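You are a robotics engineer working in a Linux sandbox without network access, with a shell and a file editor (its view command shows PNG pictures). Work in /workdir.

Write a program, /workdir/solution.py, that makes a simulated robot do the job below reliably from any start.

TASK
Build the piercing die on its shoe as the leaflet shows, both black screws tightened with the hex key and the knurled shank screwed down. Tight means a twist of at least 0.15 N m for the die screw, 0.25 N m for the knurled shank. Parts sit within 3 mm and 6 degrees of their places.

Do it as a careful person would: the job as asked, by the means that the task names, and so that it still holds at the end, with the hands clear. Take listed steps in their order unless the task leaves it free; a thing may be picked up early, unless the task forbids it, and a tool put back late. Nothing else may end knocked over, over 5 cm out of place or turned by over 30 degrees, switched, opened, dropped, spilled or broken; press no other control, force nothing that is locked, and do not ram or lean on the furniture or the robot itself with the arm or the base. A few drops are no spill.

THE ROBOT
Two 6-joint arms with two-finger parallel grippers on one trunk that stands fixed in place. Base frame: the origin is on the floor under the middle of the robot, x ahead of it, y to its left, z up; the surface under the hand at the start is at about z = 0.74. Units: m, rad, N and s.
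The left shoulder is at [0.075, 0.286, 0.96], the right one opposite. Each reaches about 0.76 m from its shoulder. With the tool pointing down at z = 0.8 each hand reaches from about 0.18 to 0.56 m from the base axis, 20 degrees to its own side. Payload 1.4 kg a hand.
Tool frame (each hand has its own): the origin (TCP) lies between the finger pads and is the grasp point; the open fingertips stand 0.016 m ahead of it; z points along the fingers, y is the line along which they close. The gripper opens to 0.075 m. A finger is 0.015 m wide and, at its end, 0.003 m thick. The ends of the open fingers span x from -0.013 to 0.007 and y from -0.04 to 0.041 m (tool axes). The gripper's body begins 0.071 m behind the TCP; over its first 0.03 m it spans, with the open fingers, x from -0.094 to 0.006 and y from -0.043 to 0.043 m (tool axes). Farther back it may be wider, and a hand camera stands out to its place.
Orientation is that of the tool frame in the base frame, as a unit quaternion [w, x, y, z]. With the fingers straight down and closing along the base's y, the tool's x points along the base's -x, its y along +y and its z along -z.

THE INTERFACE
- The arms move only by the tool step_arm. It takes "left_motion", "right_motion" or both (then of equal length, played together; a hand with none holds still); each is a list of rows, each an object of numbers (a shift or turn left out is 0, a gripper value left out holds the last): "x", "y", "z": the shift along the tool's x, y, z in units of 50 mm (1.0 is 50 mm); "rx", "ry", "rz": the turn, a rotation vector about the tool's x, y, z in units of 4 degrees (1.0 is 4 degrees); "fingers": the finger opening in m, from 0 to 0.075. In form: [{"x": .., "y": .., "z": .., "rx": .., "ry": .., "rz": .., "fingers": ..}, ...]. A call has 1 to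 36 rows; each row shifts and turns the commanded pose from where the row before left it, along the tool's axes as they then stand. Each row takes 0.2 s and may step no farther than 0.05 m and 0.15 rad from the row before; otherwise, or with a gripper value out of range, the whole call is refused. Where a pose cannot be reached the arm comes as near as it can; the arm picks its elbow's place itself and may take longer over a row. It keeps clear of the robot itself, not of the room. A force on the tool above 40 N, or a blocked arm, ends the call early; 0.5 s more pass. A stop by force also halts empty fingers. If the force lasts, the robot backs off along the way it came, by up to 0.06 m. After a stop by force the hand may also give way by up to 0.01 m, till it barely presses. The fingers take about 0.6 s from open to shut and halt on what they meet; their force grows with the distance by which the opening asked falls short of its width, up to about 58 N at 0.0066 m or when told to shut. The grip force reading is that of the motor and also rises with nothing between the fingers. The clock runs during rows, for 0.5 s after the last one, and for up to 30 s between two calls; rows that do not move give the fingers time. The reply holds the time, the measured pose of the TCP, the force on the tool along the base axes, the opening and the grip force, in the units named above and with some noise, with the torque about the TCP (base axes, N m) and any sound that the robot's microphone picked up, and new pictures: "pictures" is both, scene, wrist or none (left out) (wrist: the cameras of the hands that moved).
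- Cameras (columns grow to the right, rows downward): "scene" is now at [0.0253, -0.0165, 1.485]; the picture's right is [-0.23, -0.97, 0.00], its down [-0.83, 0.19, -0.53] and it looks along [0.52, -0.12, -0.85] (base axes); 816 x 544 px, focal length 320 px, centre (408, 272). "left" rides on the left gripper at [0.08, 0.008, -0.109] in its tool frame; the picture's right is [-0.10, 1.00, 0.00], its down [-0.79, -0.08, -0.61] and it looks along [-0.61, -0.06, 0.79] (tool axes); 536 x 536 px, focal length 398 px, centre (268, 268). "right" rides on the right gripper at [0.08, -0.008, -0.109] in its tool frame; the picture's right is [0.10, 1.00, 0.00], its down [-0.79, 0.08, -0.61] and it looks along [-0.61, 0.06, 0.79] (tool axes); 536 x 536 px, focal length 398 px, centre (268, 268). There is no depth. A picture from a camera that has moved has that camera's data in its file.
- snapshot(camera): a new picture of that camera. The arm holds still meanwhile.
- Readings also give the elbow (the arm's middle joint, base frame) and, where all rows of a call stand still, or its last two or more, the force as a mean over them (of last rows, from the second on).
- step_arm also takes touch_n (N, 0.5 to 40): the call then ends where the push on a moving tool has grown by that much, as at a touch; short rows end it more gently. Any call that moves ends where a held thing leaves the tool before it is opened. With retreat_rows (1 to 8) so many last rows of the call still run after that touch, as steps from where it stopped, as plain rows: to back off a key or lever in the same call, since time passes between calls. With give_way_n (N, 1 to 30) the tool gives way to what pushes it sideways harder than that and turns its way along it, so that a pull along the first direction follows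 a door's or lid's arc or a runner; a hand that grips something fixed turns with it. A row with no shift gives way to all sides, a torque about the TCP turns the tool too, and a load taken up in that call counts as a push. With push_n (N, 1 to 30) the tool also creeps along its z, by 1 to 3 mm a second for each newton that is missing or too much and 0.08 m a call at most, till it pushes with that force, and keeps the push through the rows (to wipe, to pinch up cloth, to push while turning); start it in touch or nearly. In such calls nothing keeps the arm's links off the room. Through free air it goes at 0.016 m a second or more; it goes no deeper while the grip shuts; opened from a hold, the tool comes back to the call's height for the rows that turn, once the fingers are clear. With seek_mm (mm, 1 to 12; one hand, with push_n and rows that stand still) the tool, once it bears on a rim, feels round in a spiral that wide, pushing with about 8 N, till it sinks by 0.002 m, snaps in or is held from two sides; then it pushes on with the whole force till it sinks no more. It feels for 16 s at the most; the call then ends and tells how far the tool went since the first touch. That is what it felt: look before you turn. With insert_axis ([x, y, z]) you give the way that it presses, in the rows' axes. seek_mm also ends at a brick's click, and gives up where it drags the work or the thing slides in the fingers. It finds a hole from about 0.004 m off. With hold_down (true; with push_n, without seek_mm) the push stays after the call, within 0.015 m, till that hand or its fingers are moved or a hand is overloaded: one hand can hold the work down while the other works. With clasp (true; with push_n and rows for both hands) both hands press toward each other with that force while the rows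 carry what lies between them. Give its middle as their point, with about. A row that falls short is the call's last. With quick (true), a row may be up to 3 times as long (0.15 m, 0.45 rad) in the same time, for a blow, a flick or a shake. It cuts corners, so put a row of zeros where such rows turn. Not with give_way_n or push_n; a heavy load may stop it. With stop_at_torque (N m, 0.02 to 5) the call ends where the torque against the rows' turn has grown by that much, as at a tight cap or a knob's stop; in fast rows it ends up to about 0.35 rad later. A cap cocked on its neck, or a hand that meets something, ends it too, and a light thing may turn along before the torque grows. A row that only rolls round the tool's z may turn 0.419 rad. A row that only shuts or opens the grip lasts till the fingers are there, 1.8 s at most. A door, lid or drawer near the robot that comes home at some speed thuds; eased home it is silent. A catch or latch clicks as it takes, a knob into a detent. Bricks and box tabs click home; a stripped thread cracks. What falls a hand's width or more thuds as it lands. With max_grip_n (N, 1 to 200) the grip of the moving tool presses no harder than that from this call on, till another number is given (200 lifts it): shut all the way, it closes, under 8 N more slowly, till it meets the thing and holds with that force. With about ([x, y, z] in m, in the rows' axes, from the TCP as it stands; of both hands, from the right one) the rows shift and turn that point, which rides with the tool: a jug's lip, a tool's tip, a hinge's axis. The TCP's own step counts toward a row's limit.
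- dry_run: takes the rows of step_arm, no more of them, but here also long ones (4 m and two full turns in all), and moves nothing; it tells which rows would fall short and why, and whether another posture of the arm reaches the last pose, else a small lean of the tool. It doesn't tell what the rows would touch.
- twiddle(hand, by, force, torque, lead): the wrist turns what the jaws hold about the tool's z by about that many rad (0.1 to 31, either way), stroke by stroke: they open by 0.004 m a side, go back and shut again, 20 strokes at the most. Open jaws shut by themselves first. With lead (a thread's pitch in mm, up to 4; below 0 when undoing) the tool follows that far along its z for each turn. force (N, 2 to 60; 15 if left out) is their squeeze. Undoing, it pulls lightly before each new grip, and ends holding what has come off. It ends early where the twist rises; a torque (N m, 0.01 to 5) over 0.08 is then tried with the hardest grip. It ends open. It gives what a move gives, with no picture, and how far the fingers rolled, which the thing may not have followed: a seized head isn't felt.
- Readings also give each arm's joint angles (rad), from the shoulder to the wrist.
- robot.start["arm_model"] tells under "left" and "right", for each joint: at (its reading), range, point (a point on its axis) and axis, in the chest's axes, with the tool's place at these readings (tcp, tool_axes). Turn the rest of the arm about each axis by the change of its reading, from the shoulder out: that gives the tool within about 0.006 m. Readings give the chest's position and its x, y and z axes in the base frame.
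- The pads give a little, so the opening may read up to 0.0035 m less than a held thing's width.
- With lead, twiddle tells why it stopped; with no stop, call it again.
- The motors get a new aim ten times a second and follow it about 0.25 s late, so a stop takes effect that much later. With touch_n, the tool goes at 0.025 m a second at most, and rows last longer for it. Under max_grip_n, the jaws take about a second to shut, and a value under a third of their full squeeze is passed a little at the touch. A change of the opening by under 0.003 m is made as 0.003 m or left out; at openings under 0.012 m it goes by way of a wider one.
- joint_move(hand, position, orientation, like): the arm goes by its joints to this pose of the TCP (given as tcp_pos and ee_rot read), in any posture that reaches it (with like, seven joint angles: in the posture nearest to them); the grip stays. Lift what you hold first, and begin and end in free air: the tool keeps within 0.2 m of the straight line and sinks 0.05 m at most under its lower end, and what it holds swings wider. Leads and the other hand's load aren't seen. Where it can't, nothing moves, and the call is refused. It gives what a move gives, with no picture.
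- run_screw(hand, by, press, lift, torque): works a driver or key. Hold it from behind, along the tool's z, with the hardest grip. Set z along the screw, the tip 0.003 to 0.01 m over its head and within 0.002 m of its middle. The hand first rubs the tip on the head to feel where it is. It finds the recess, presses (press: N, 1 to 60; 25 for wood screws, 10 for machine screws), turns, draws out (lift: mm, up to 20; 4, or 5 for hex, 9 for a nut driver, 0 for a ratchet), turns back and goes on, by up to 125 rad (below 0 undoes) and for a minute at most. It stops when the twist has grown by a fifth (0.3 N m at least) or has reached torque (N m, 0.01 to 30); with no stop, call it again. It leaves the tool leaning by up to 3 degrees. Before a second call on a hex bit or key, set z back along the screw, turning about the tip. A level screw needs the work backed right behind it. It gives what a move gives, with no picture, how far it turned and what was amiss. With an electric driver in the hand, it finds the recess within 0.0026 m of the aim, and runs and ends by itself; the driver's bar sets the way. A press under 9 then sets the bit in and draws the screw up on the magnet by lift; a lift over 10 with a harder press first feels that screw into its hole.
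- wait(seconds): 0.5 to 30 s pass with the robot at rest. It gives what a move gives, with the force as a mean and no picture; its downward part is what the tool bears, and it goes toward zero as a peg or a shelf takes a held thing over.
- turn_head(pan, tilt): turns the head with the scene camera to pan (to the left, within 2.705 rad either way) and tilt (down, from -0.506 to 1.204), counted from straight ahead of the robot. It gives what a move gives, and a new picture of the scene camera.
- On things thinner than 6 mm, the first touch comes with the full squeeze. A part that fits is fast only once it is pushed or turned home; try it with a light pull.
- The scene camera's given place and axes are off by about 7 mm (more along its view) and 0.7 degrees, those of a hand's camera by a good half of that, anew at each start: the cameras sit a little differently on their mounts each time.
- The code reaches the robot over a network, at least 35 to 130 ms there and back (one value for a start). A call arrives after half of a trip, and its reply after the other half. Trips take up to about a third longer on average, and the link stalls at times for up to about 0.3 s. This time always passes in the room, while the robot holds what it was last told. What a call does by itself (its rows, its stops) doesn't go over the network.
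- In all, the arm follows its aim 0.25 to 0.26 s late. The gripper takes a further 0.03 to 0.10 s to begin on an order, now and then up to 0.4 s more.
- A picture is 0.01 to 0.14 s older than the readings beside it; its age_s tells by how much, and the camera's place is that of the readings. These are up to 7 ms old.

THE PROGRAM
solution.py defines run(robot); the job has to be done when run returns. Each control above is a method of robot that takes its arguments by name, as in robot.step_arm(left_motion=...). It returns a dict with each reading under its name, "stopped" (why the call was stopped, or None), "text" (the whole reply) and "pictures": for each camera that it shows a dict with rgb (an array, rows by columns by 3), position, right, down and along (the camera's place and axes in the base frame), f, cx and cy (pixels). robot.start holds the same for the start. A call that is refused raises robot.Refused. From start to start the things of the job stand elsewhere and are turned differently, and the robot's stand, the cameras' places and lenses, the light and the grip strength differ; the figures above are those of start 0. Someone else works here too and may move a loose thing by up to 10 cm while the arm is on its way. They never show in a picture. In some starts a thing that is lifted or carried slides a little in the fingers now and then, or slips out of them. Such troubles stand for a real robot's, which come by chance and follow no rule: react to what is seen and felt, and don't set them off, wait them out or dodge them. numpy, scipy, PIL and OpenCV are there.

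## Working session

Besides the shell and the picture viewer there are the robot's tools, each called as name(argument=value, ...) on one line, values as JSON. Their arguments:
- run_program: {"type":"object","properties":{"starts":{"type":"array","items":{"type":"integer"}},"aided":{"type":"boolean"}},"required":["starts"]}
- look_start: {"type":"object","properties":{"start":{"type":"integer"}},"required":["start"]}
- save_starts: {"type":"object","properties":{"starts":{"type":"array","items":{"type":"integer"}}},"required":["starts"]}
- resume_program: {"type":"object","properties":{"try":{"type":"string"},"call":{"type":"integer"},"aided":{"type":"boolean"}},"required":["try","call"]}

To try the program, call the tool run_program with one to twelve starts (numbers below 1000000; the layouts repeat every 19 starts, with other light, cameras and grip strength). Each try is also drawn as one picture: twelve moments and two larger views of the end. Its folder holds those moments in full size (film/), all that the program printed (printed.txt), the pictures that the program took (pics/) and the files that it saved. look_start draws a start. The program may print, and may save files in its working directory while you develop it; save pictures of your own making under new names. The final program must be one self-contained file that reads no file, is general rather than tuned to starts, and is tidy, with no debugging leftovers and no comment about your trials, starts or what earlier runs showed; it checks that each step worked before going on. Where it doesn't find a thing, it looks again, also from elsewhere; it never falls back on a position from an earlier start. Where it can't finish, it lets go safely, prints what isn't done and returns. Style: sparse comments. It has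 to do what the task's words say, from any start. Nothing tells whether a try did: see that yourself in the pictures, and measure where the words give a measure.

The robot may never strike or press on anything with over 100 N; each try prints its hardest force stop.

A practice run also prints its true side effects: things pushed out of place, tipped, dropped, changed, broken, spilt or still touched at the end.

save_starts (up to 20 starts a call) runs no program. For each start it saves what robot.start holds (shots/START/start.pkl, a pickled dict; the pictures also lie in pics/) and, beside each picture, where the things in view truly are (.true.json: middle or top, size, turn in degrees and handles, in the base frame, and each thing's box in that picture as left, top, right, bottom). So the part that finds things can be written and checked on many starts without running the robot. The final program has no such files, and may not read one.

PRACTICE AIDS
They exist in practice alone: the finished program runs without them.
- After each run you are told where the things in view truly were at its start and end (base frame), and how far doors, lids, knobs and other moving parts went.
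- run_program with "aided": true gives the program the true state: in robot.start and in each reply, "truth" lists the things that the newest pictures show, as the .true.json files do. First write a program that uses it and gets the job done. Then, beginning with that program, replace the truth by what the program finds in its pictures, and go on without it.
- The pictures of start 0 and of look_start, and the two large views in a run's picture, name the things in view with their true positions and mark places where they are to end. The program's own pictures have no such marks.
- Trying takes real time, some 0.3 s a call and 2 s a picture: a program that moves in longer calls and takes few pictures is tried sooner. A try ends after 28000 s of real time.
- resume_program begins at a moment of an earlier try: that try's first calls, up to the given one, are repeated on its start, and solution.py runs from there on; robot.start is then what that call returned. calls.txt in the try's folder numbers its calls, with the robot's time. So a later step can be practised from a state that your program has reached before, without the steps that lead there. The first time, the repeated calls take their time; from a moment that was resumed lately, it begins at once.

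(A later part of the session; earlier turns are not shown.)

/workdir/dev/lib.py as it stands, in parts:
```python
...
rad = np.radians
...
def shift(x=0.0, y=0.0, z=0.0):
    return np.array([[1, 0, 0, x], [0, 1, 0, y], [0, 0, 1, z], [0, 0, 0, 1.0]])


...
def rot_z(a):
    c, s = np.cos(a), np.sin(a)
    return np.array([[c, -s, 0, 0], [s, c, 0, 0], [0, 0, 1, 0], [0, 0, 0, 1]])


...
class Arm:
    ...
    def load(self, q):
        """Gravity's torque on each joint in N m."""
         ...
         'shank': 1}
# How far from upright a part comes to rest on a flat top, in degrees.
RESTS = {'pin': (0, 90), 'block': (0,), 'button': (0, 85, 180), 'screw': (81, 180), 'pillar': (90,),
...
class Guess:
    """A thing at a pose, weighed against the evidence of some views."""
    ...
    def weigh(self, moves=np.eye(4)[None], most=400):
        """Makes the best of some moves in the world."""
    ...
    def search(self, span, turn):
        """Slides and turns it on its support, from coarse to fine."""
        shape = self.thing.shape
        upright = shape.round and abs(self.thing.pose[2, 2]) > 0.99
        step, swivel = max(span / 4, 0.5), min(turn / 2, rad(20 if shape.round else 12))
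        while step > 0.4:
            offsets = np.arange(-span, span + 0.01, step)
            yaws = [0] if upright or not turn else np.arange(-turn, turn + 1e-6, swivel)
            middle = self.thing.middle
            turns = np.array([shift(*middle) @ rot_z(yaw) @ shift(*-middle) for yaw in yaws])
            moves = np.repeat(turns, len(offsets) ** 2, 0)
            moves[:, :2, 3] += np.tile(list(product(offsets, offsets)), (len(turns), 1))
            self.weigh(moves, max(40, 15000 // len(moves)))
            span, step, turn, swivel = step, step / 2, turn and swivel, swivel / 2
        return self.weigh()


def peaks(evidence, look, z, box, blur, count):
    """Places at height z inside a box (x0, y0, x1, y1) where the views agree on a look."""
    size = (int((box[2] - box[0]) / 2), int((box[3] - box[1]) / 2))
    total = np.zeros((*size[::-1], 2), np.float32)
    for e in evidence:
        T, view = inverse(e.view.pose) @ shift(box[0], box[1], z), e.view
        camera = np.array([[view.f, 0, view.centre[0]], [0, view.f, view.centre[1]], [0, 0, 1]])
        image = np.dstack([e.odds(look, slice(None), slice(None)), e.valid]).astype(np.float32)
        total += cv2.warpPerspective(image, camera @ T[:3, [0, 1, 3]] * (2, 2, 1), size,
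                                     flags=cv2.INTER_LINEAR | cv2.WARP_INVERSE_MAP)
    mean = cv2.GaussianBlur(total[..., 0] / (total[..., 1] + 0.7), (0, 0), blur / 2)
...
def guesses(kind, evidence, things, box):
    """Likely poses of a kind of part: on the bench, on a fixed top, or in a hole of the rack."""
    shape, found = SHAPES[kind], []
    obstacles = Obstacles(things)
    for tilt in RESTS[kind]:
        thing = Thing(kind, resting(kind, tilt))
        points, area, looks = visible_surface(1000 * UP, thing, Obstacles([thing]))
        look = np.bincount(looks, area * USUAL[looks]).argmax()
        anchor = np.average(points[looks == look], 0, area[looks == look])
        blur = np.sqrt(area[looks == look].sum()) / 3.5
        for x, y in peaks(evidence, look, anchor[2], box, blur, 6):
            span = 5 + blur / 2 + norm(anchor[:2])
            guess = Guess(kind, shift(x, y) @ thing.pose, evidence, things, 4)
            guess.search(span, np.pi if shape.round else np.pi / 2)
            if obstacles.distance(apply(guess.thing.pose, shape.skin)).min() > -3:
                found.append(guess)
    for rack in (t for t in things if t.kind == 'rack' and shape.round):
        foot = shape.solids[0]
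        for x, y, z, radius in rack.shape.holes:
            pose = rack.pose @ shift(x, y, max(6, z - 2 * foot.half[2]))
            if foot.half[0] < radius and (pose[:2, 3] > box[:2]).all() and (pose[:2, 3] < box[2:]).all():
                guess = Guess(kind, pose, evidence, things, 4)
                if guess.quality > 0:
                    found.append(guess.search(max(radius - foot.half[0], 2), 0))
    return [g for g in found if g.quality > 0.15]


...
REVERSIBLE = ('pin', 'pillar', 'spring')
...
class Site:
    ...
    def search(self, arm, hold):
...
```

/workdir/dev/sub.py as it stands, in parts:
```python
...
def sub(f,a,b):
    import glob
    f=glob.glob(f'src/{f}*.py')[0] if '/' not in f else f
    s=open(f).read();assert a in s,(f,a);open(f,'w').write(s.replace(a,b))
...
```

```bash
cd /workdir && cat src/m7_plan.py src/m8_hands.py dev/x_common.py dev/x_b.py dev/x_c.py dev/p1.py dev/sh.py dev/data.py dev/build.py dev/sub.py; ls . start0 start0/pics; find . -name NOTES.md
```

```text
# ---------------------------------------------------------------- choosing grasps

# Which solids of a part the fingers may take, and how far under their tops.
GRIPPED = {'pin': {0: (7, 10, 14)}, 'button': {1: (3, 5)}, 'screw': {1: (2.5, 4.5)}, 'pillar': {0: (18, 35)},
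           'spring': {0: (10, 18)}, 'bush': {1: (3, 5)}, 'punch': {1: (3, 5)}, 'shank': {2: (10, 18), 1: (5,)},
           'block': {0: (6, 8)}, 'plate': {0: (8, 10)}, 'key': {1: (9, 12)}}
PINCHES = ((3, 13), (1.5, 11), (0, 8), (-3, 3))
REVERSIBLE = ('pin', 'pillar', 'spring')


def on_pads(points):
    x, z = points[:, 0], points[:, 2]
    return (x < 6) & (z < 15) & (z > -12) & (x > np.interp(-z, -FINGER[:, 0], FINGER[:, 1]) + 1)


class Hold:
    """A way to hold a part: the tool's pose in the part's frame, and the width between the fingers."""

    def __init__(self, pose, width, cost):
        self.pose, self.width, self.cost = pose, width, cost


@cache
def holds(kind):
    shape, found = SHAPES[kind], []
    itself = Obstacles([Thing(kind, np.eye(4))])
    finger, hand = hand_cloud(0)
    for index, depths in GRIPPED[kind].items():
        solid = shape.solids[index]
        middle, half = solid.pose[2, 3], solid.half
        ways = [(0, 2 * half[1], 0)] + [(np.pi / 2, 2 * half[0], 2)] * (kind == 'block')
        span = np.arange(0.25 - half[2], half[2], 0.5)
        face = np.array(list(product([0] if solid.round else (-6, -3, 0, 3, 6), [0], middle + span)))
        for (turn, width, extra), tilt, depth, (x, z) in product(ways, range(-64, 81, 8), depths, PINCHES):
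            T = rot_z(turn) @ shift(z=middle + half[2] - depth) @ pointing(0, rad(tilt)) @ shift(-x, 0, -z)
            contact = on_pads(apply(inverse(T), apply(rot_z(turn), face))).mean() * 2 * half[2]
            cloud = np.vstack([finger + (0, width / 2 + 3, 0, 0), hand])
            if contact > 4 and (itself.distance(apply(T, cloud[:, :3]), 70) - cloud[:, 3]).min() > 1:
                found.append(Hold(T, width, extra + (tilt / 35) ** 2 + 14 / min(contact, 20) + (z > 12) / 2))
    return sorted(found, key=lambda hold: hold.cost)


def variants(kind, pose):
    """The poses in which a part looks the same."""
    shape = SHAPES[kind]
    if not shape.round:
        return [pose, pose @ rot_z(np.pi)]
    if pose[2, 2] < -0.9 and kind in REVERSIBLE:
        pose = pose @ shift(z=shape.height) @ rot_x(np.pi)
    if abs(pose[2, 2]) > 0.9:
        return [pose @ rot_z(rad(a)) for a in range(0, 360, 15)]
    ends = [pose] + [pose @ shift(z=shape.height) @ rot_x(np.pi)] * (kind in REVERSIBLE)
    return [T @ rot_z(np.arctan2(T[2, 1], T[2, 0]) + a) for T in ends for a in (0, np.pi)]


class Stance:
    """Where a hand stands at a part, how far it rises from there and how wide it opens."""

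    def __init__(self, arm, hold, part, rise, drop, opening, cost):
        self.arm, self.hold, self.part = arm, hold, part
        self.rise, self.drop, self.opening, self.cost = rise, drop, opening, cost
        self.tool = part @ hold.pose


class Site:
    """The ways in which the hands can come straight down on a part at a pose.

    A part that goes into something comes from above the mouth, and may be let go a little early.
    """

    def __init__(self, body, thing, pose, mouth=None, drops=(0,)):
        self.body, self.pose, self.mouth, self.drops, self.known = body, pose, mouth, drops, {}
        self.variants = np.array(variants(thing.kind, pose))
        self.top = apply(pose, thing.shape.vertices)[:, 2].max()
        others = body.others(thing)
        self.firm = Obstacles([t for t in others if t.firm])
        self.loose = Obstacles([t for t in others if not t.firm])

    def stance(self, arm, hold):
        if (arm, hold) not in self.known:
            self.known[arm, hold] = self.search(arm, hold)
        return self.known[arm, hold]

    def search(self, arm, hold):
        tools, best = self.variants @ hold.pose, None
        rise = max(self.top + 26 - tools[:, 2, 3].min(), 20 if self.mouth is None else self.mouth + 12 - self.pose[2, 3])
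        margins = np.minimum(*arm.margin(np.array([tools, shift(z=rise) @ tools]))) * (tools[:, 2, 2] < 0)
        for i in np.argsort(-margins)[:(margins > 0.03).sum()]:
            for drop, room in product(self.drops, (7, 3.5)):
                cost = 0.12 / min(margins[i], 0.6) + 2 / room + drop / 6
                if best and best.cost < cost + 0.1:
                    continue
                opening = min(hold.width + 2 * room, 75)
                cost += self.crowding(self.body.cloud(arm, opening), shift(z=drop) @ tools[i], rise - drop)
                if cost < (best.cost if best else 50):
                    best = Stance(arm, hold, self.variants[i], rise, drop, opening, cost)
        return best

    def crowding(self, cloud, T, rise):
        points, radii = apply(T, cloud[:, :3]), cloud[:, 3]
        if (points[:, 2] - 1.5 * radii).min() < 0:
            return np.inf
        firm, loose = 6, 12
        for z in np.linspace(0, rise, 2 + int(rise / 22)):
            firm = min(firm, (self.firm.distance(points + z * UP, 60) - radii).min())
            if firm < 0.5:
                return np.inf
            loose = min(loose, (self.loose.distance(points + z * UP, 65) - radii).min())
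            if loose < 0.8:
                return np.inf
        return 1.8 / firm + 12 / loose - 1.3


def transfer(arms, kind, source, target, bound=40.0):
    """The cheapest pair of stances that carries a part from one site to another, with its cost."""
    best = None
    for hold in holds(kind):
        if hold.cost + 1.1 > bound:
            break
        for arm in arms:
            if (a := source.stance(arm, hold)) and hold.cost + a.cost + 0.55 < bound and (b := target.stance(arm, hold)):
                if hold.cost + a.cost + b.cost < bound:
                    bound = hold.cost + a.cost + b.cost
                    best = (bound, a, b)
    return best


class Planner(Surveyor):
    """Finds a way to bring a part to a site, with a stop between where one grasp cannot do it."""

    def free_places(self, thing, count):
        """Clear places on the bench, spread out, the handiest first."""
        grid = np.mgrid[180:700:15, -800:800:15, 10:11].reshape(3, -1).T.astype(float)
        size = max(thing.shape.radius, thing.shape.height / 2)
        grid = grid[self.on_bench(grid, 35 + size)]
        room = Obstacles(self.others(thing)).distance(grid, 200) - size
        reach = np.array([norm(grid[:, :2] - arm.base[:2], axis=1) for arm in self.arms])
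        cost = 900 / np.clip(room, 1, 70) + np.maximum(reach - 400, 0).sum(0) / 12 + np.maximum(300 - reach, 0).sum(0) / 4
        cost[room < 14] = np.inf
        places = []
        while len(places) < count and np.isfinite(cost.min()):
            places.append(grid[cost.argmin(), :2])
            cost[norm(grid[:, :2] - places[-1], axis=1) < 70] = np.inf
        return places

    def stops(self, thing):
        """Sites where a part can be set down on its way, each with a price for the risk."""
        kind, shape = thing.kind, thing.shape
        upright = thing.pose[2, 2] > 0.9
        if not upright and kind in ('shank', 'pillar', 'screw'):
            taken = Obstacles([t for t in self.others(thing) if not t.firm])
            foot = shape.solids[0]
            for x, y, z, radius in self.rack.shape.holes:
                pose = self.rack.pose @ shift(x, y, max(6, z - 2 * foot.half[2]))
                if foot.half[0] + 0.2 < radius < shape.radius + 1 and taken.distance(apply(pose, shape.skin)).min() > 8:
                    yield Site(self, thing, pose, z, (0, 4, 8)), 3 / (radius - foot.half[0])
        for x, y in self.free_places(thing, 8):
            for tilt in RESTS[kind]:
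                if tilt == 0 or not upright and tilt < 180:
                    for yaw in [0] if shape.round and tilt == 0 else range(0, 360 if shape.round else 180, 30):
                        yield Site(self, thing, flat(x, y, rad(yaw)) @ resting(kind, tilt)), 1.5 * (tilt > 0)

    def route(self, thing, target):
        """The cost of the best way, its first two stances, and the site that they lead to."""
        source = Site(self, thing, thing.pose)
        direct = transfer(self.arms, thing.kind, source, target)
        best = (*direct, target) if direct else (80.0, None, None, None)
        for site, risk in self.stops(thing) if best[0] > 10 else ():
            spent = 3 + risk
            if first := transfer(self.arms, thing.kind, source, site, min(best[0] - spent - 2.5, 40)):
                second = transfer(self.arms, thing.kind, site, target, min(best[0] - spent - first[0], 40))
                if (total := spent + first[0] + (second[0] if second else 45)) < best[0]:
                    best = (total, *first[1:], site)
        return best


# ---------------------------------------------------------------- handling parts

class Handler(Planner):
    """Picks parts up and sets them down."""

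    def slide(self, arm, goal, speed=12.0, **options):
        return self.follow(arm, line(arm.pose, goal)[1:-1] + [goal], speed, **options)

    def settle(self, arm, goal, point, tolerance, tries=3):
        """Nudges the arm till a point of the tool is near where it should be."""
        for _ in range(tries):
            miss = apply(goal, point) - apply(arm.pose, point)
            note('   miss', miss)  #dbg
            if norm(miss) < tolerance:
                break
            self.send(arm, [shift(*0.7 * np.clip(miss, -6, 6)) @ arm.command])

    def spot(self, thing, view):
        """Finds a part anew near where it was. Returns whether it is there."""
        others = self.others(thing)
        guess = Guess(thing.kind, thing.pose, self.evidence([view]), others).search(8, rad(16))
        pose = guess.thing.pose
        fit = Fit([view], thing, pose, sliding(thing, pose, 1.5, 0.05, 0.5), others, (4, 3, 2, 2))
        note('  spot', thing.kind, 'q', guess.quality, guess.cover, 'share', fit.share, fit.count, guess.thing.middle - thing.middle, fit.moved if fit.share else '')  #dbg
        thing.pose = fit.pose if fit.share > 0.4 else pose
        shot(self, view, 'spot', thing)  #dbg
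        return guess.quality > 0.25 or fit.share > 0.6

    def pick(self, thing, stance):
        arm, hold = stance.arm, stance.hold
        thing.pose = stance.part
        self.use(arm)
        self.travel(arm, shift(z=stance.rise) @ stance.tool, fingers=min(stance.opening + 20, 75))
        if not self.spot(thing, self.look(arm)):
            raise Trouble(f'the {thing.kind} is not where it was')
        goal = thing.pose @ hold.pose
        self.slide(arm, shift(z=stance.rise) @ goal, fingers=stance.opening)
        self.slide(arm, shift(z=2) @ goal)
        self.settle(arm, goal, (0, 0, 10), 1.2)
        self.stay(arm, 1, fingers=0)
        note('  grip', arm.width, hold.width, untwist(inverse(goal) @ arm.pose) * [1, 1, 1, 57, 57, 57])  #dbg
        grip = inverse(arm.pose) @ thing.pose
        slip = untwist(grip @ hold.pose) * (1, 0, 1, 0, 1, 0)
        self.held, self.grip = thing, twist(slip) @ inverse(hold.pose)
        self.slide(arm, shift(z=max(stance.rise, 35)) @ goal)

    def check_grip(self, arm, view):
        thing = self.held
        pose = view.tool @ self.grip
        pinch = adjoint(inverse(self.grip) @ shift(z=8))
        fit = Fit([view], thing, pose, pinch @ np.diag([1.2, 0.5, 1.2, 0.01, 0.025, 0.01]), (), (5, 3, 2, 2))
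        note('  in hand', fit.share, fit.count, fit.moved * [1.2, .5, 1.2, .57, 1.43, .57] if fit.share else '', arm.width)  #dbg
        if fit.share > 0.4:
            self.grip = inverse(view.tool) @ fit.pose
        thing.pose = view.tool @ self.grip

    def release(self, arm, stance):
        self.held.pose = arm.pose @ self.grip
        self.held = None
        self.stay(arm, 1, fingers=stance.opening)
        self.slide(arm, shift(z=stance.rise) @ arm.pose)

    def correction(self, view, host):
        """How a view has the world shifted, judged by a thing that stays put."""
        held = [self.held] if self.held else []
        fit = register(view, host, self.others(host) + held, 7)
        note('  host', host.kind, fit.share, fit.count, untwist(inverse(host.pose) @ fit.pose) * [1, 1, 1, 57, 57, 57])  #dbg
        shot(self, view, 'host', *held, Thing(host.kind, fit.pose))  #dbg
        return fit.pose @ inverse(host.pose) if fit.share > 0.5 else np.eye(4)

    def downward(self, arm):
        return (-arm.command[2, :3]).tolist()

    def lower(self, arm, part, force):
        """Lowers the held part to a pose, or till it bears on something. Returns how far it is short."""
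        def short():
            return (arm.pose @ self.grip)[2, 3] - part[2, 3]

        depth = short() + 1.5
        steps = int(depth / 4) + 2
        goal = shift(z=-1.5) @ part @ inverse(self.grip)
        self.follow(arm, [shift(z=depth * k / steps) @ goal for k in range(steps - 1, -1, -1)], 4, touch_n=force)
        note('   lower', (arm.pose @ self.grip)[:3, 3] - part[:3, 3], 'F', arm.force, arm.width, self.reply['stopped'])  #dbg
        return short()

    def seek(self, arm, width, force):
        self.stay(arm, 2, push_n=force, seek_mm=width, insert_axis=self.downward(arm))
        note('   seek', [k + str(v) for k, v in self.reply.items() if not k.startswith(('left', 'right', 'chest', 'head', 'text', 'pictures'))], arm.force)  #dbg
        arm.command = arm.reading

    def set_down(self, stance, site, host=None):
        arm = stance.arm
        self.travel(arm, shift(z=stance.rise) @ stance.part @ inverse(self.grip))
        view = self.look(arm)
        self.check_grip(arm, view)
        part = (self.correction(view, host) if host else np.eye(4)) @ stance.part
        entry = 3 if site.mouth is None else site.mouth - site.pose[2, 3] + 3
        goal = shift(z=entry) @ part @ inverse(self.grip)
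        self.slide(arm, goal, 6)
        self.settle(arm, goal, self.grip[:3, 3], 1.2)
        part = shift(z=stance.drop) @ part
        for _ in range(2):
            if self.lower(arm, part, 10) < 2.5 or site.mouth is None:
                break
            self.seek(arm, 5, 10)
        self.release(arm, stance)


import sys,types
_m=types.ModuleType('lib');_m.__dict__.update(globals());sys.modules['lib']=_m
for _c in list(globals().values()):
    if isinstance(_c,type) and _c.__module__=='<run_path>': _c.__module__='lib'
KIND={'guide pillar':'pillar','dowel pin':'pin','die button':'button','die spring':'spring','punch':'punch','die screw':'screw','guide bush':'bush','punch plate':'plate','die block':'block','knurled shank':'shank','red hex key':'key','leaflet':'leaflet'}
def finish(b,extra=None):
    st={k:v for k,v in b.robot.start.items() if k!='pictures'}
    st['pictures']={k:{a:c for a,c in v.items() if a!='rgb'} for k,v in b.robot.start['pictures'].items()}
    pickle.dump(dict(start=st,log=LOG,err=[a.error for a in b.arms],things=[(t.kind,t.pose) for t in b.things],sight=[(s[0].name,s[1],s[2],s[3].kind,s[4],s[5]) for s in b.calibration.sightings],tips=[(v.arm.name,p) for v,p in b.calibration.tips],scene=(b.scene.rgb,b.scene.f,b.scene.pose),truth=getattr(b,'alltruth',None),extra=extra,bench=getattr(b,'bench',None)),open('log.pkl','wb'))
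def gather(b,r):
    if not hasattr(b,'alltruth'): b.alltruth={}
    for t in r.get('truth') or []: b.alltruth[(t['name'],tuple(np.round(t['centre'],2)))]=t
def snap(b,arm,tag=''):
    r=b.robot.snapshot(camera=arm.name);gather(b,r);v=View(r['pictures'][arm.name],arm)
    LOG.append(('pic',arm.name,tag,v.rgb,arm.q,arm.slack,arm.width));return v
def shot(b,v,tag,*things,half=110):
    import copy
    b.shots=getattr(b,'shots',0)+1
    if not os.path.exists('shots'): os.mkdir('shots')
    im=np.clip((v.rgb[:,:,::-1]/255.)**.8*255,0,255).astype(np.uint8);s=360/half/2
    c=np.clip(v.project(things[0].middle).astype(int),half,536-half)
    im=cv2.resize(im[c[1]-half:c[1]+half,c[0]-half:c[0]+half],(360,360),interpolation=cv2.INTER_CUBIC)
    for t,col in zip(things,[(0,255,0),(0,255,255),(255,0,255),(255,255,0)]):
        P=edge_points(v,t,t.pose,[o for o in b.things if o is not t and o.kind!=t.kind or norm(o.middle-t.middle)>20])[0]
        for p in v.project(apply(t.pose,P)): cv2.circle(im,tuple(np.round(((p-c+half+.5)*s-.5)*8).astype(int).tolist()),6,col,-1,cv2.LINE_AA,3)
    cv2.putText(im,f'{b.calls} {tag} {things[0].kind}',(3,14),0,.5,(255,255,255),1,cv2.LINE_AA)
    cv2.imwrite(f'shots/{b.calls:04d}_{b.shots:03d}_{tag}.png',im)
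    pickle.dump(dict(view=v,tag=tag,things=things,all=b.things,held=b.held,grip=b.grip,bench=b.bench),open(f'shots/{b.calls:04d}_{b.shots:03d}_{tag}.pkl','wb'))
def save(b,tag=''):
    st={k:v for k,v in b.__dict__.items() if k not in('robot','reply','views','truth')}
    pickle.dump(st,open(f'state{b.calls}.pkl','wb'));note('== state',b.calls,tag)
def restore(cls,robot,f):
    b=cls.__new__(cls);b.__dict__.update(pickle.load(open('/workdir/runs/'+f,'rb')));b.robot=robot;b.views=[];return b
def bye(b):
    for a in b.arms: b.park(a)
    b.robot.turn_head(pan=2.6,tilt=-0.4)


def run(robot):
    b=Handler(robot);b.find_fixtures();gather(b,b.reply);b.calibrate();b.map_bench()
    b.take_stock();save(b)
    bye(b);finish(b)


def put(b,t,p,z,mouth,drops,host):
    T=b.shoe.pose@shift(*p,z)
    for k in range(3):
        dst=Site(b,t,T,mouth,drops)
        c,s,d,site=b.route(t,dst)
        note(t.kind,'plan',s.arm.name,c,'tilt',round(np.degrees(np.arctan2(s.hold.pose[0,2],-s.hold.pose[2,2]))),s.hold.pose[:3,3],'drop',d.drop,'direct' if site is dst else site.pose[:3,3])
        b.pick(t,s);b.set_down(d,site,host if site is dst else b.rack if site.mouth else None)
        t.pose=site.pose
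        if site is dst: break
    t.firm=True
    shot(b,b.look(s.arm),'after',t,host);save(b,t.kind)

def run(robot):
    b=restore(Handler,robot,'022_start1/state165.pkl')
    K=lambda k:[t for t in b.things if t.kind==k]
    blk=K('block')[0]
    for t,p in zip(K('button'),PUNCHES): put(b,t,p,25,41,(0,3,6),blk)
    for t,p in zip(K('screw'),SCREWS): put(b,t,p,25,41,(0,3,6),blk)
    robot.turn_head(pan=0,tilt=1)
from data import *
SEQ=[('pin',PINS,5,25,(0,3,6)),('block',[(0,0)],25,40,(0,3)),('button',PUNCHES,25,41,(0,3,6)),('screw',SCREWS,25,41,(0,3,6)),('pillar',PILLARS,6,25,(0,)),('spring',PILLARS,25,116,(0,8,16)),('plate',[(0,0)],75,116,(0,)),('bush',PILLARS,75,116,(0,3,6)),('punch',PUNCHES,53,93,(0,4,8)),('shank',[(0,0)],91,93,(0,))]
def dry(b,verbose=True):
  out=[]
  for kind,places,z,mouth,drops in SEQ:
    for p in places:
        T=b.shoe.pose@shift(*p,z)
        for k in range(4):
            t0=time.time();L=[t for t in b.things if t.kind==kind and not t.firm]
            if not L: break
            t=L[0];dst=Site(b,t,T,mouth,drops)
            c,s,d,site=b.route(t,dst)
            if not s: out.append(f'{kind} NO WAY {t.middle}');b.things.remove(t);b.things.append(Thing(kind,T));b.things[-1].firm=True;break
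            o=f'{kind} {s.arm.name[0]} c{c:.1f} a{tilt_of(s.hold)} ({s.hold.cost:.1f},{s.cost:.1f},{d.cost:.1f}) drop{d.drop} {time.time()-t0:.0f}s'
            if site is not dst: o+=f' from {t.middle.round()} VIA {site.pose[:3,3].round()} {site.pose[2,2]:.1f}'
            if verbose or c>9: out.append(o)
            t.pose=site.pose
            if site is dst: t.firm=True;break
  return out
if __name__=='__main__':
    b=state('019_start1/state108.pkl');print('\n'.join(dry(b)))
import sys,glob,cv2
from mont import mont
d=sorted(glob.glob(f'/workdir/runs/{sys.argv[1]}'))[-1];pat=sys.argv[2] if len(sys.argv)>2 else '';lo,hi=(int(a) for a in sys.argv[3:5]) if len(sys.argv)>4 else (0,1e9)
F=[f for f in sorted(glob.glob(d+'/shots/*.png')) if any(p in f.split('/')[-1] for p in pat.split(',')) and lo<=int(f.split('/')[-1][:4])<=hi][:16]
mont([cv2.imread(f) for f in F],4 if len(F)>6 or len(F)==4 else min(3,len(F)),'/workdir/v/a.png');print(len(F))
from lib import *
import glob
from mont import mont
def load(f):
    d=pickle.load(open(f,'rb'))
    arms={n:Arm(n,d['start']) for n in('left','right')};V=[]
    for n,p,q,sl,w in d['views']:
        a=arms.get(n)
        if a: a.q,a.slack,a.width=q,sl,w
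        V.append(View(p,a))
    T={}
    for L in d['truth']:
        for t in L or []: T[(t['name'],tuple(np.round(t['centre'],2)))]=t
    return arms,V,list(T.values())
def ortho(v,x0,x1,y0,y1,z,s):
    x,y=np.meshgrid(np.arange(x1,x0,-s),np.arange(y1,y0,-s),indexing='ij')
    return sample(v.rgb,v.project(np.dstack([x,y,0*x+z])))[:,:,::-1].copy()
class Run:
    def __init__(s,f):
        if not f.endswith('pkl'): f=sorted(glob.glob(f'/workdir/runs/{f}/log.pkl'))[-1]
        s.d=d=pickle.load(open(f,'rb'));s.arms={n:Arm(n,d['start']) for n in('left','right')}
        for a,e in zip(s.arms.values(),d['err']): a.error=e
        s.things=[Thing(*t) for t in d['things']];s.truth=list((d['truth'] or {}).values())
        s.pics=[l for l in d['log'] if l[0] in('pic','cal')]
    def view(s,l):
        if isinstance(l,int): l=s.pics[l]
        a=s.arms[l[1]];a.q,a.slack,a.width=l[4:7];p=dict(s.d['start']['pictures'][l[1]],rgb=l[3]);v=View(p,a);v.tag=l[2];return v
    def thing(s,k): return [t for t in s.things if t.kind==k][0]
def overlay(v,things,centre=None,half=60,s=4,others=(),gamma=.8):
    im=np.clip((v.rgb[:,:,::-1]/255.)**gamma*255,0,255).astype(np.uint8)
    c=np.array([268,268]) if centre is None else np.clip(v.project(centre).astype(int),half,536-half)
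    if centre is None: half=268
    im=cv2.resize(im[c[1]-half:c[1]+half,c[0]-half:c[0]+half],None,fx=s,fy=s,interpolation=cv2.INTER_CUBIC)
    for t in things:
        P=edge_points(v,t,t.pose,others)[0]
        for p in v.project(apply(t.pose,P)): cv2.circle(im,tuple(np.round(((p-c+half+.5)*s-.5)*8).astype(int).tolist()),7,(0,255,0),-1,cv2.LINE_AA,3)
    return im
def state(f):
    b=Handler.__new__(Handler);b.__dict__.update(pickle.load(open('/workdir/runs/'+f,'rb')));return b
def tilt_of(h): return round(np.degrees(np.arctan2(h.pose[0,2],-h.pose[2,2])))
import sys,glob,re,os
os.chdir('/workdir')
final='final' in sys.argv
main=[a for a in sys.argv[1:] if a!='final']
files=sorted(f for f in glob.glob('src/m*.py') if not (main and 'main' in f))+main
s=''.join(open(f).read() for f in files)
if final:
    s=''.join(l for l in s.splitlines(True) if '#dbg' not in l)
    s=re.sub(r'\n{4,}','\n\n\n',s)
open('solution.py','w').write(s)
open('dev/lib.py','w').write(''.join(open(f).read() for f in sorted(glob.glob('src/m*.py'))))
compile(s,'solution.py','exec')
import os
os.chdir('/workdir')
def sub(f,a,b):
    import glob
    f=glob.glob(f'src/{f}*.py')[0] if '/' not in f else f
    s=open(f).read();assert a in s,(f,a);open(f,'w').write(s.replace(a,b))
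def between(f,a,b,new):
    import glob
    f=glob.glob(f'src/{f}*.py')[0] if '/' not in f else f
    s=open(f).read();i=s.index(a);j=s.index(b,i) if b else len(s);open(f,'w').write(s[:i]+new+s[j:])
.:
NOTES.md
dev
pics
runs
shots
solution.py
src
start0
v

start0:
pics

start0/pics:
000_left.json
000_left.png
000_right.json
000_right.png
000_scene.json
000_scene.png
./NOTES.md
```

```bash
cd /workdir; ls runs pics v | head -80; ls runs/023_start1 runs/023_start1/shots; cat runs/023_start1/notes.txt | tail -60
```

```text
pics:

runs:
002_start1
003_start1
004_start1
005_start1
006_start1
006_start20
006_start39
006_start58
007_start58
008_start3
009_start2
010_start10
010_start11
010_start13
010_start16
010_start2
010_start6
011_start17
011_start4
012_start11
012_start13
012_start16
012_start2
012_start25
012_start29
013_start1
014_start0
014_start1
015_start1
016_start1
017_start1
018_start1
019_start1
020_start1
021_start1
022_start1
023_start1

v:
a.png
b.png
runs/023_start1:
calls.txt
film
film.png
notes.txt
pics
printed.txt
shots
solution.py
state183.pkl
state201.pkl
state233.pkl
state250.pkl

runs/023_start1/shots:
0168_022_spot.pkl
0168_022_spot.png
0176_023_host.pkl
0176_023_host.png
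0183_024_after.pkl
0183_024_after.png
0186_025_spot.pkl
0186_025_spot.png
0195_026_host.pkl
0195_026_host.png
0201_027_after.pkl
0201_027_after.png
0203_028_spot.pkl
0203_028_spot.png
0217_029_spot.pkl
0217_029_spot.png
0226_030_host.pkl
0226_030_host.png
0233_031_after.pkl
0233_031_after.png
0236_032_spot.pkl
0236_032_spot.png
0245_033_host.pkl
0245_033_host.png
0250_034_after.pkl
0250_034_after.png
button plan left 4.89 tilt 32 [-4.56  0.   30.12] drop 6 direct
  spot button q 2.08 1.0 share 0.47 127 [-2.5  0.   0. ] [-0.1   0.04 -0.9   0.16]
   miss [ 0.06  0.88 -2.79]
   miss [-0.02  0.79 -1.  ]
   miss [-0.52  0.12  0.4 ]
  grip 16.6 19.0 [ 1.13 -0.4   1.76  0.07 -0.21  0.29]
  in hand 0.57 81 [-1.12 -0.33  0.99  0.25 -0.55 -0.14] 16.6
  host block 0.77 227 [ 2.16  0.15 -0.31 -0.08 -0.04  0.26]
   miss [0.95 1.1  0.6 ]
   miss [1.1  0.22 1.27]
   miss [0.54 0.29 0.48]
   lower [-0.35 -1.88 -0.55] F [-0.7  1.4  1.4] 16.6 None
== state 183 button
button plan right 3.62 tilt 0 [ 1.5  0.  31. ] drop 6 direct
  spot button q 2.1 1.0 share 0.59 119 [1. 0. 0.] [-0.21  0.05  0.22 -0.07]
   miss [-0.1   0.22 -4.75]
   miss [-0.67 -0.32 -1.17]
   miss [-0.62 -0.8  -0.75]
  grip 17.6 19.0 [ 0.02 -0.5   0.5   0.06  0.07 -0.12]
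  in hand 0.62 82 [-0.51  0.4  -0.01 -0.    0.39  0.01] 17.6
  host block 0.93 186 [-0.09 -1.2   0.21 -0.41 -0.21 -0.3 ]
   miss [-1.22 -0.6  -2.63]
   miss [ 0.42  0.16 -0.08]
   lower [-0.26  0.3   0.81] F [1.  0.8 1. ] 17.6 None
== state 201 button
screw plan right 14.73 tilt -56 [ 9.96  0.   31.41] drop 0 [292.16 112.4    3.86]
  spot screw q 1.92 1.0 share 0.63 70 [ 3. -2.  0.] [-0.33  0.21  0.07  0.25]
   miss [-0.17 -0.97 -4.32]
   miss [-0.17 -0.58 -0.83]
  grip 12.0 13.0 [-0.37 -0.34 -0.08 -0.08 -0.17 -0.14]
  in hand 0.72 32 [-0.05  0.15 -0.86 -0.07  1.41 -0.08] 12.0
   miss [-0.64  0.15 -0.78]
   lower [0.8  0.14 1.5 ] F [-3.7 -5.4  8.1] 12.0 None
screw plan left 4.94 tilt 48 [-7.17  0.   34.98] drop 0 direct
  spot screw q 1.48 1.0 share 0.73 55 [-0.5  0.   0. ] [-0.13  0.41 -0.24  0.05]
   miss [ 0.71 -0.89 -3.53]
   miss [ 0.57 -0.94 -3.27]
   miss [ 0.35 -1.12 -3.03]
  grip 11.6 13.0 [ 3.73  1.85 -0.32 -0.18  2.56  0.69]
  in hand 0.41 41 [ 0.48 -0.54  0.44  0.29  0.1  -0.23] 11.6
  host block 0.73 183 [ 2.02  0.07  0.27 -0.24  0.22  0.04]
   miss [-0.17  0.74 -0.59]
  stop left stopped in row 6 (left hand): the force on the tool changed by as much as was asked; the commanded pose now lies on the row's line, as far along as the tool got [] [-2.9  2.6  0.7]
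   lower [ 1.23 -1.39  3.94] F [-2.9  2.6  0.7] 11.6 stopped in row 6 (left hand): the force on the tool changed by as much as was asked; the commanded pose now lies on the row's line, as far along as the tool got
   seek ['stoppedNone', 'time_s446.3', 'the left tool went since the first touch[-0.0006, 0.0005, -0.0017]'] [-6.7  6.6 16.3]
   lower [-1.61 -1.91 -1.33] F [-10.6   9.6  23.1] 11.6 None
== state 233 screw
screw plan right 6.36 tilt -40 [10.65  0.   32.53] drop 3 direct
  spot screw q 1.65 1.0 share 0.42 64 [ 6.5 11.   0. ] [-0.39  0.09 -0.28  1.03]
   miss [ 2.66 -1.65 -0.42]
   miss [ 0.78 -0.85 -0.71]
   miss [-1.59 -1.49 -0.07]
  grip 11.8 13.0 [-0.65 -0.34 -0.44 -0.19  0.04 -0.2 ]
  in hand 0.37 27 [-0.19 -0.01 -0.46 -0.01 -1.09  0.  ] 11.8
  host block 0.84 176 [-0.04 -0.76  0.36 -0.16 -0.46 -0.16]
   miss [ 0.88 -0.43  0.69]
   lower [-0.7   1.37  0.11] F [-0.2  0.1  3.3] 11.8 None
== state 250 screw
```

View /workdir/start0/pics/000_scene.png

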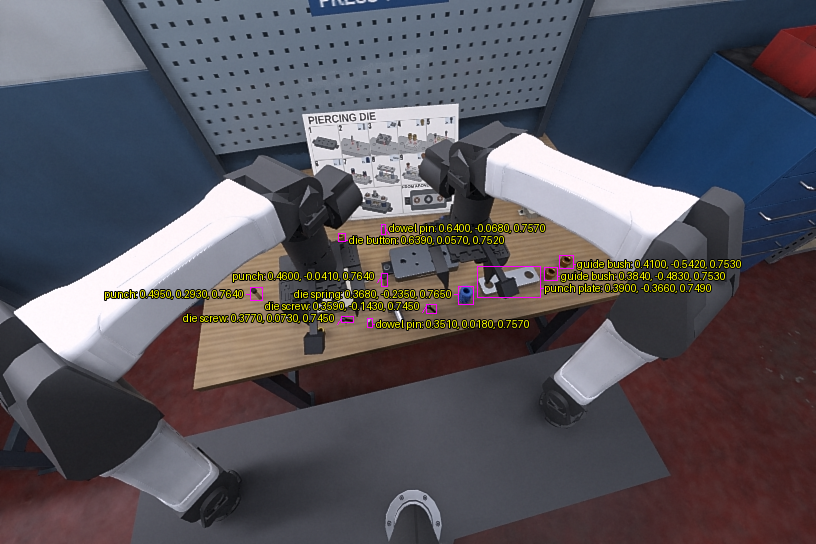

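```bash
cd /workdir && ls shots | head -30 | tr '\n' ' '; ls shots/1 shots/1/pics; python - <<'E'
import json
d=json.load(open('shots/1/pics/000_scene.true.json'));print(json.dumps(d)[:1500])
E
cat dev/t1.py | head -30; cat dev/t2.py
```

```text
0 1 10 11 12 13 14 15 16 17 18 2 3 4 5 6 7 8 9 shots/1:
pics
start.pkl

shots/1/pics:
000_left.json
000_left.png
000_left.true.json
000_right.json
000_right.png
000_right.true.json
000_scene.json
000_scene.png
000_scene.true.json
{"time_s": 0.0, "things": [{"name": "guide pillar", "centre": [0.493, 0.22, 0.801], "size": [0.016, 0.016, 0.11], "yaw": -90.0, "tilt": 0, "foot_top_z": [0.746, 0.856], "box": [264, 305, 284, 334]}, {"name": "dowel pin", "centre": [0.571, 0.049, 0.757], "size": [0.01, 0.01, 0.035], "yaw": -74.0, "tilt": 0, "foot_top_z": [0.74, 0.775], "box": [352, 289, 358, 300]}, {"name": "die button", "centre": [0.655, 0.178, 0.752], "size": [0.019, 0.019, 0.025], "yaw": 39.0, "tilt": 0, "foot_top_z": [0.74, 0.765], "box": [298, 269, 307, 280]}, {"name": "die spring", "centre": [0.592, -0.161, 0.765], "size": [0.032, 0.032, 0.05], "yaw": 62.0, "tilt": 0, "foot_top_z": [0.74, 0.79], "box": [433, 266, 447, 287]}, {"name": "punch", "centre": [0.355, -0.022, 0.764], "size": [0.014, 0.014, 0.047], "yaw": 161.0, "tilt": 0, "foot_top_z": [0.74, 0.787], "box": [391, 367, 398, 381]}, {"name": "guide pillar", "centre": [0.493, 0.17, 0.801], "size": [0.016, 0.016, 0.11], "yaw": -90.0, "tilt": 0, "foot_top_z": [0.746, 0.856], "box": [289, 302, 307, 331]}, {"name": "dowel pin", "centre": [0.605, 0.137, 0.757], "size": [0.01, 0.01, 0.035], "yaw": 37.0, "tilt": 0, "foot_top_z": [0.74, 0.775], "box": [315, 282, 322, 293]}, {"name": "die button", "centre": [0.375, 0.023, 0.752], "size": [0.019, 0.019, 0.025], "yaw": -173.0, "tilt": 0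, "foot_top_z": [0.74, 0.765], "box": [368, 364, 377, 377]}, {"name": "die spring", "centre": [0.535, -0.288, 0.765], "size": [0.032, 0.032, 0.05], "yaw": 70.0, "tilt": 0, "foot
from data import *
import lib,sys
lib.note=lambda*a:None
for f in sorted(glob.glob('../runs/010*/log.pkl')):
    t0=time.time()
    arms,V,T=load(f);ov=Overview(V[1]);F={k:ov.find(k) for k in('shoe','rack','key','leaflet')}
    print(f,{k:t and np.round(np.r_[t.pose[:2,3],yaw_of(t.pose)*57.3]).tolist() for k,t in F.items()},ov.bench().round().tolist(),round(time.time()-t0,1))
    fx=[F['shoe'],F['rack']];c=Calibration(list(arms.values()),fx)
    for a in arms.values():
        vs=[v for v in V if v.arm is a];tp=find_fingertips(vs);c.tips.append((vs[0],tp))
    c.solve()
    C=[]
    for v in V[2:]:
        for t in fx: C.append((len(edge_points(v,t,t.pose,[])[0]),v,t))
    C.sort(key=lambda c:-c[0]);n=0
    for k,v,t in C:
        if k<100: break
        v.update();n+=1
        if c.add(v,t,[]) is not None: c.solve(3)
    R=np.array(c.residuals);print(' n',n,len(R),np.median(abs(R),0),R[:,6].max(),[np.r_[t.pose[:2,3],yaw_of(t.pose)*57.3] for t in fx],round(time.time()-t0,1))
    for a in arms.values(): e=a.error;print('  ',np.degrees(e[:11]),e[11:14],np.degrees(e[14:16]),e[17:20],np.degrees(e[20:]))
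from data import *
import lib,sys
exec('KIND='+open('x_common.py').read().split('KIND=')[1].split('def finish')[0])
import json
SP=camera_frame(json.load(open(sorted(glob.glob('../runs/012_start2/pics/*_scene.json'))[1])))
def detect(n,verbose=False):
    r=Run(n);t0=time.time();Q=[]
    lib.note=lambda*a:Q.append(a)
    if n.startswith('012'):
        b=Surveyor.__new__(Surveyor);b.scene=View(dict(r.d['start']['pictures']['scene'],rgb=r.d['scene'][0]));b.things=r.things;r.things.remove(r.thing('stand'))
        b.scene.pose=SP
        b.shoe,b.rack,b.key,b.leaflet=[r.thing(k) for k in('shoe','rack','key','leaflet')];b.map_bench();r.d['bench']=b.bench
        if verbose: print(b.key.pose[:3,3],b.bench)
        Q.clear()
    V=[r.view(l) for l in r.pics];bench=r.d['bench']
    E=[Evidence(v,bench,r.things) for v in V];t1=time.time()
    F=recognise(PARTS,E,r.things,np.r_[bench.min(0),bench.max(0)])
    TT=[(KIND[t['name']],np.array(t['centre'])*1e3-BENCH,t['tilt']) for t in r.truth]
    A=[(f.middle,min((t[1] for t in TT if t[0]==f.kind),key=lambda p:norm(p-f.middle),default=f.middle+999)) for f in F]
    A=np.array([a for a in A if norm(a[0]-a[1])<40]);M,_=cv2.estimateAffinePartial2D(A[:,0,:2].copy(),A[:,1,:2].copy(),method=cv2.LMEDS)
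    o=[]
    for f,q in zip(F,Q):
        p=M@np.r_[f.middle[:2],1];c=min((t for t in TT if t[0]==f.kind),key=lambda t:norm(t[1][:2]-p),default=None)
        e=norm(c[1][:2]-p) if c else 999
        o.append(f"{f.kind}{q[3]}:q{q[4]:.2f}"+(f",e{e:.0f}" if e<30 else f",??({p[0]:.0f},{p[1]:.0f})")+(f",TILT{c[2]}" if e<30 and abs(c[2]-q[3])>6 else ''))
    miss={k:c-sum(f.kind==k for f in F) for k,c in PARTS.items()}
    print(n,f'{t1-t0:.0f}+{time.time()-t1:.0f}s','MISSING',{k:c for k,c in miss.items() if c},' '.join(o),flush=True)
    pickle.dump([(f.kind,f.pose) for f in F],open(f'../runs/{n}/found.pkl','wb'))
    return r,V,F
if __name__=='__main__':
    from multiprocessing import Pool
    def job(n): detect(n)
    with Pool(2) as p: p.map(job,sys.argv[1:])
```

```bash
cd /workdir
PYTHONPATH=dev python - <<'E'
from sub import *
sub('m4d','''        return self.weigh()


def peaks''','''        return self.weigh()

    def or_reversed(self):
        """The better of this guess and, for a lying part, the one with the ends swapped."""
        thing = self.thing
        if abs(thing.pose[2, 2]) > 0.9 or thing.kind in REVERSIBLE:
            return self
        pose = shift(*thing.middle) @ rot_z(np.pi) @ shift(*-thing.middle) @ thing.pose
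        rival = Guess(thing.kind, pose, self.evidence, self.others, 8).search(thing.shape.height / 4, rad(20))
        return max(self, rival, key=lambda guess: guess.score)


def peaks''')
sub('m4d','''            guess.search(span, np.pi if shape.round else np.pi / 2)
''','''            guess = guess.search(span, np.pi if shape.round else np.pi / 2).or_reversed()
''')
sub('m7','''REVERSIBLE = ('pin', 'pillar', 'spring')
''','')
sub('m3','''# How far from upright''','''REVERSIBLE = ('pin', 'pillar', 'spring')
# How far from upright''')
sub('m8','''.search(8, rad(16))''','''.search(8, rad(16)).or_reversed()''')
E
python dev/build.py dev/x_common.py dev/x_b.py
```

```text
(no output)
```

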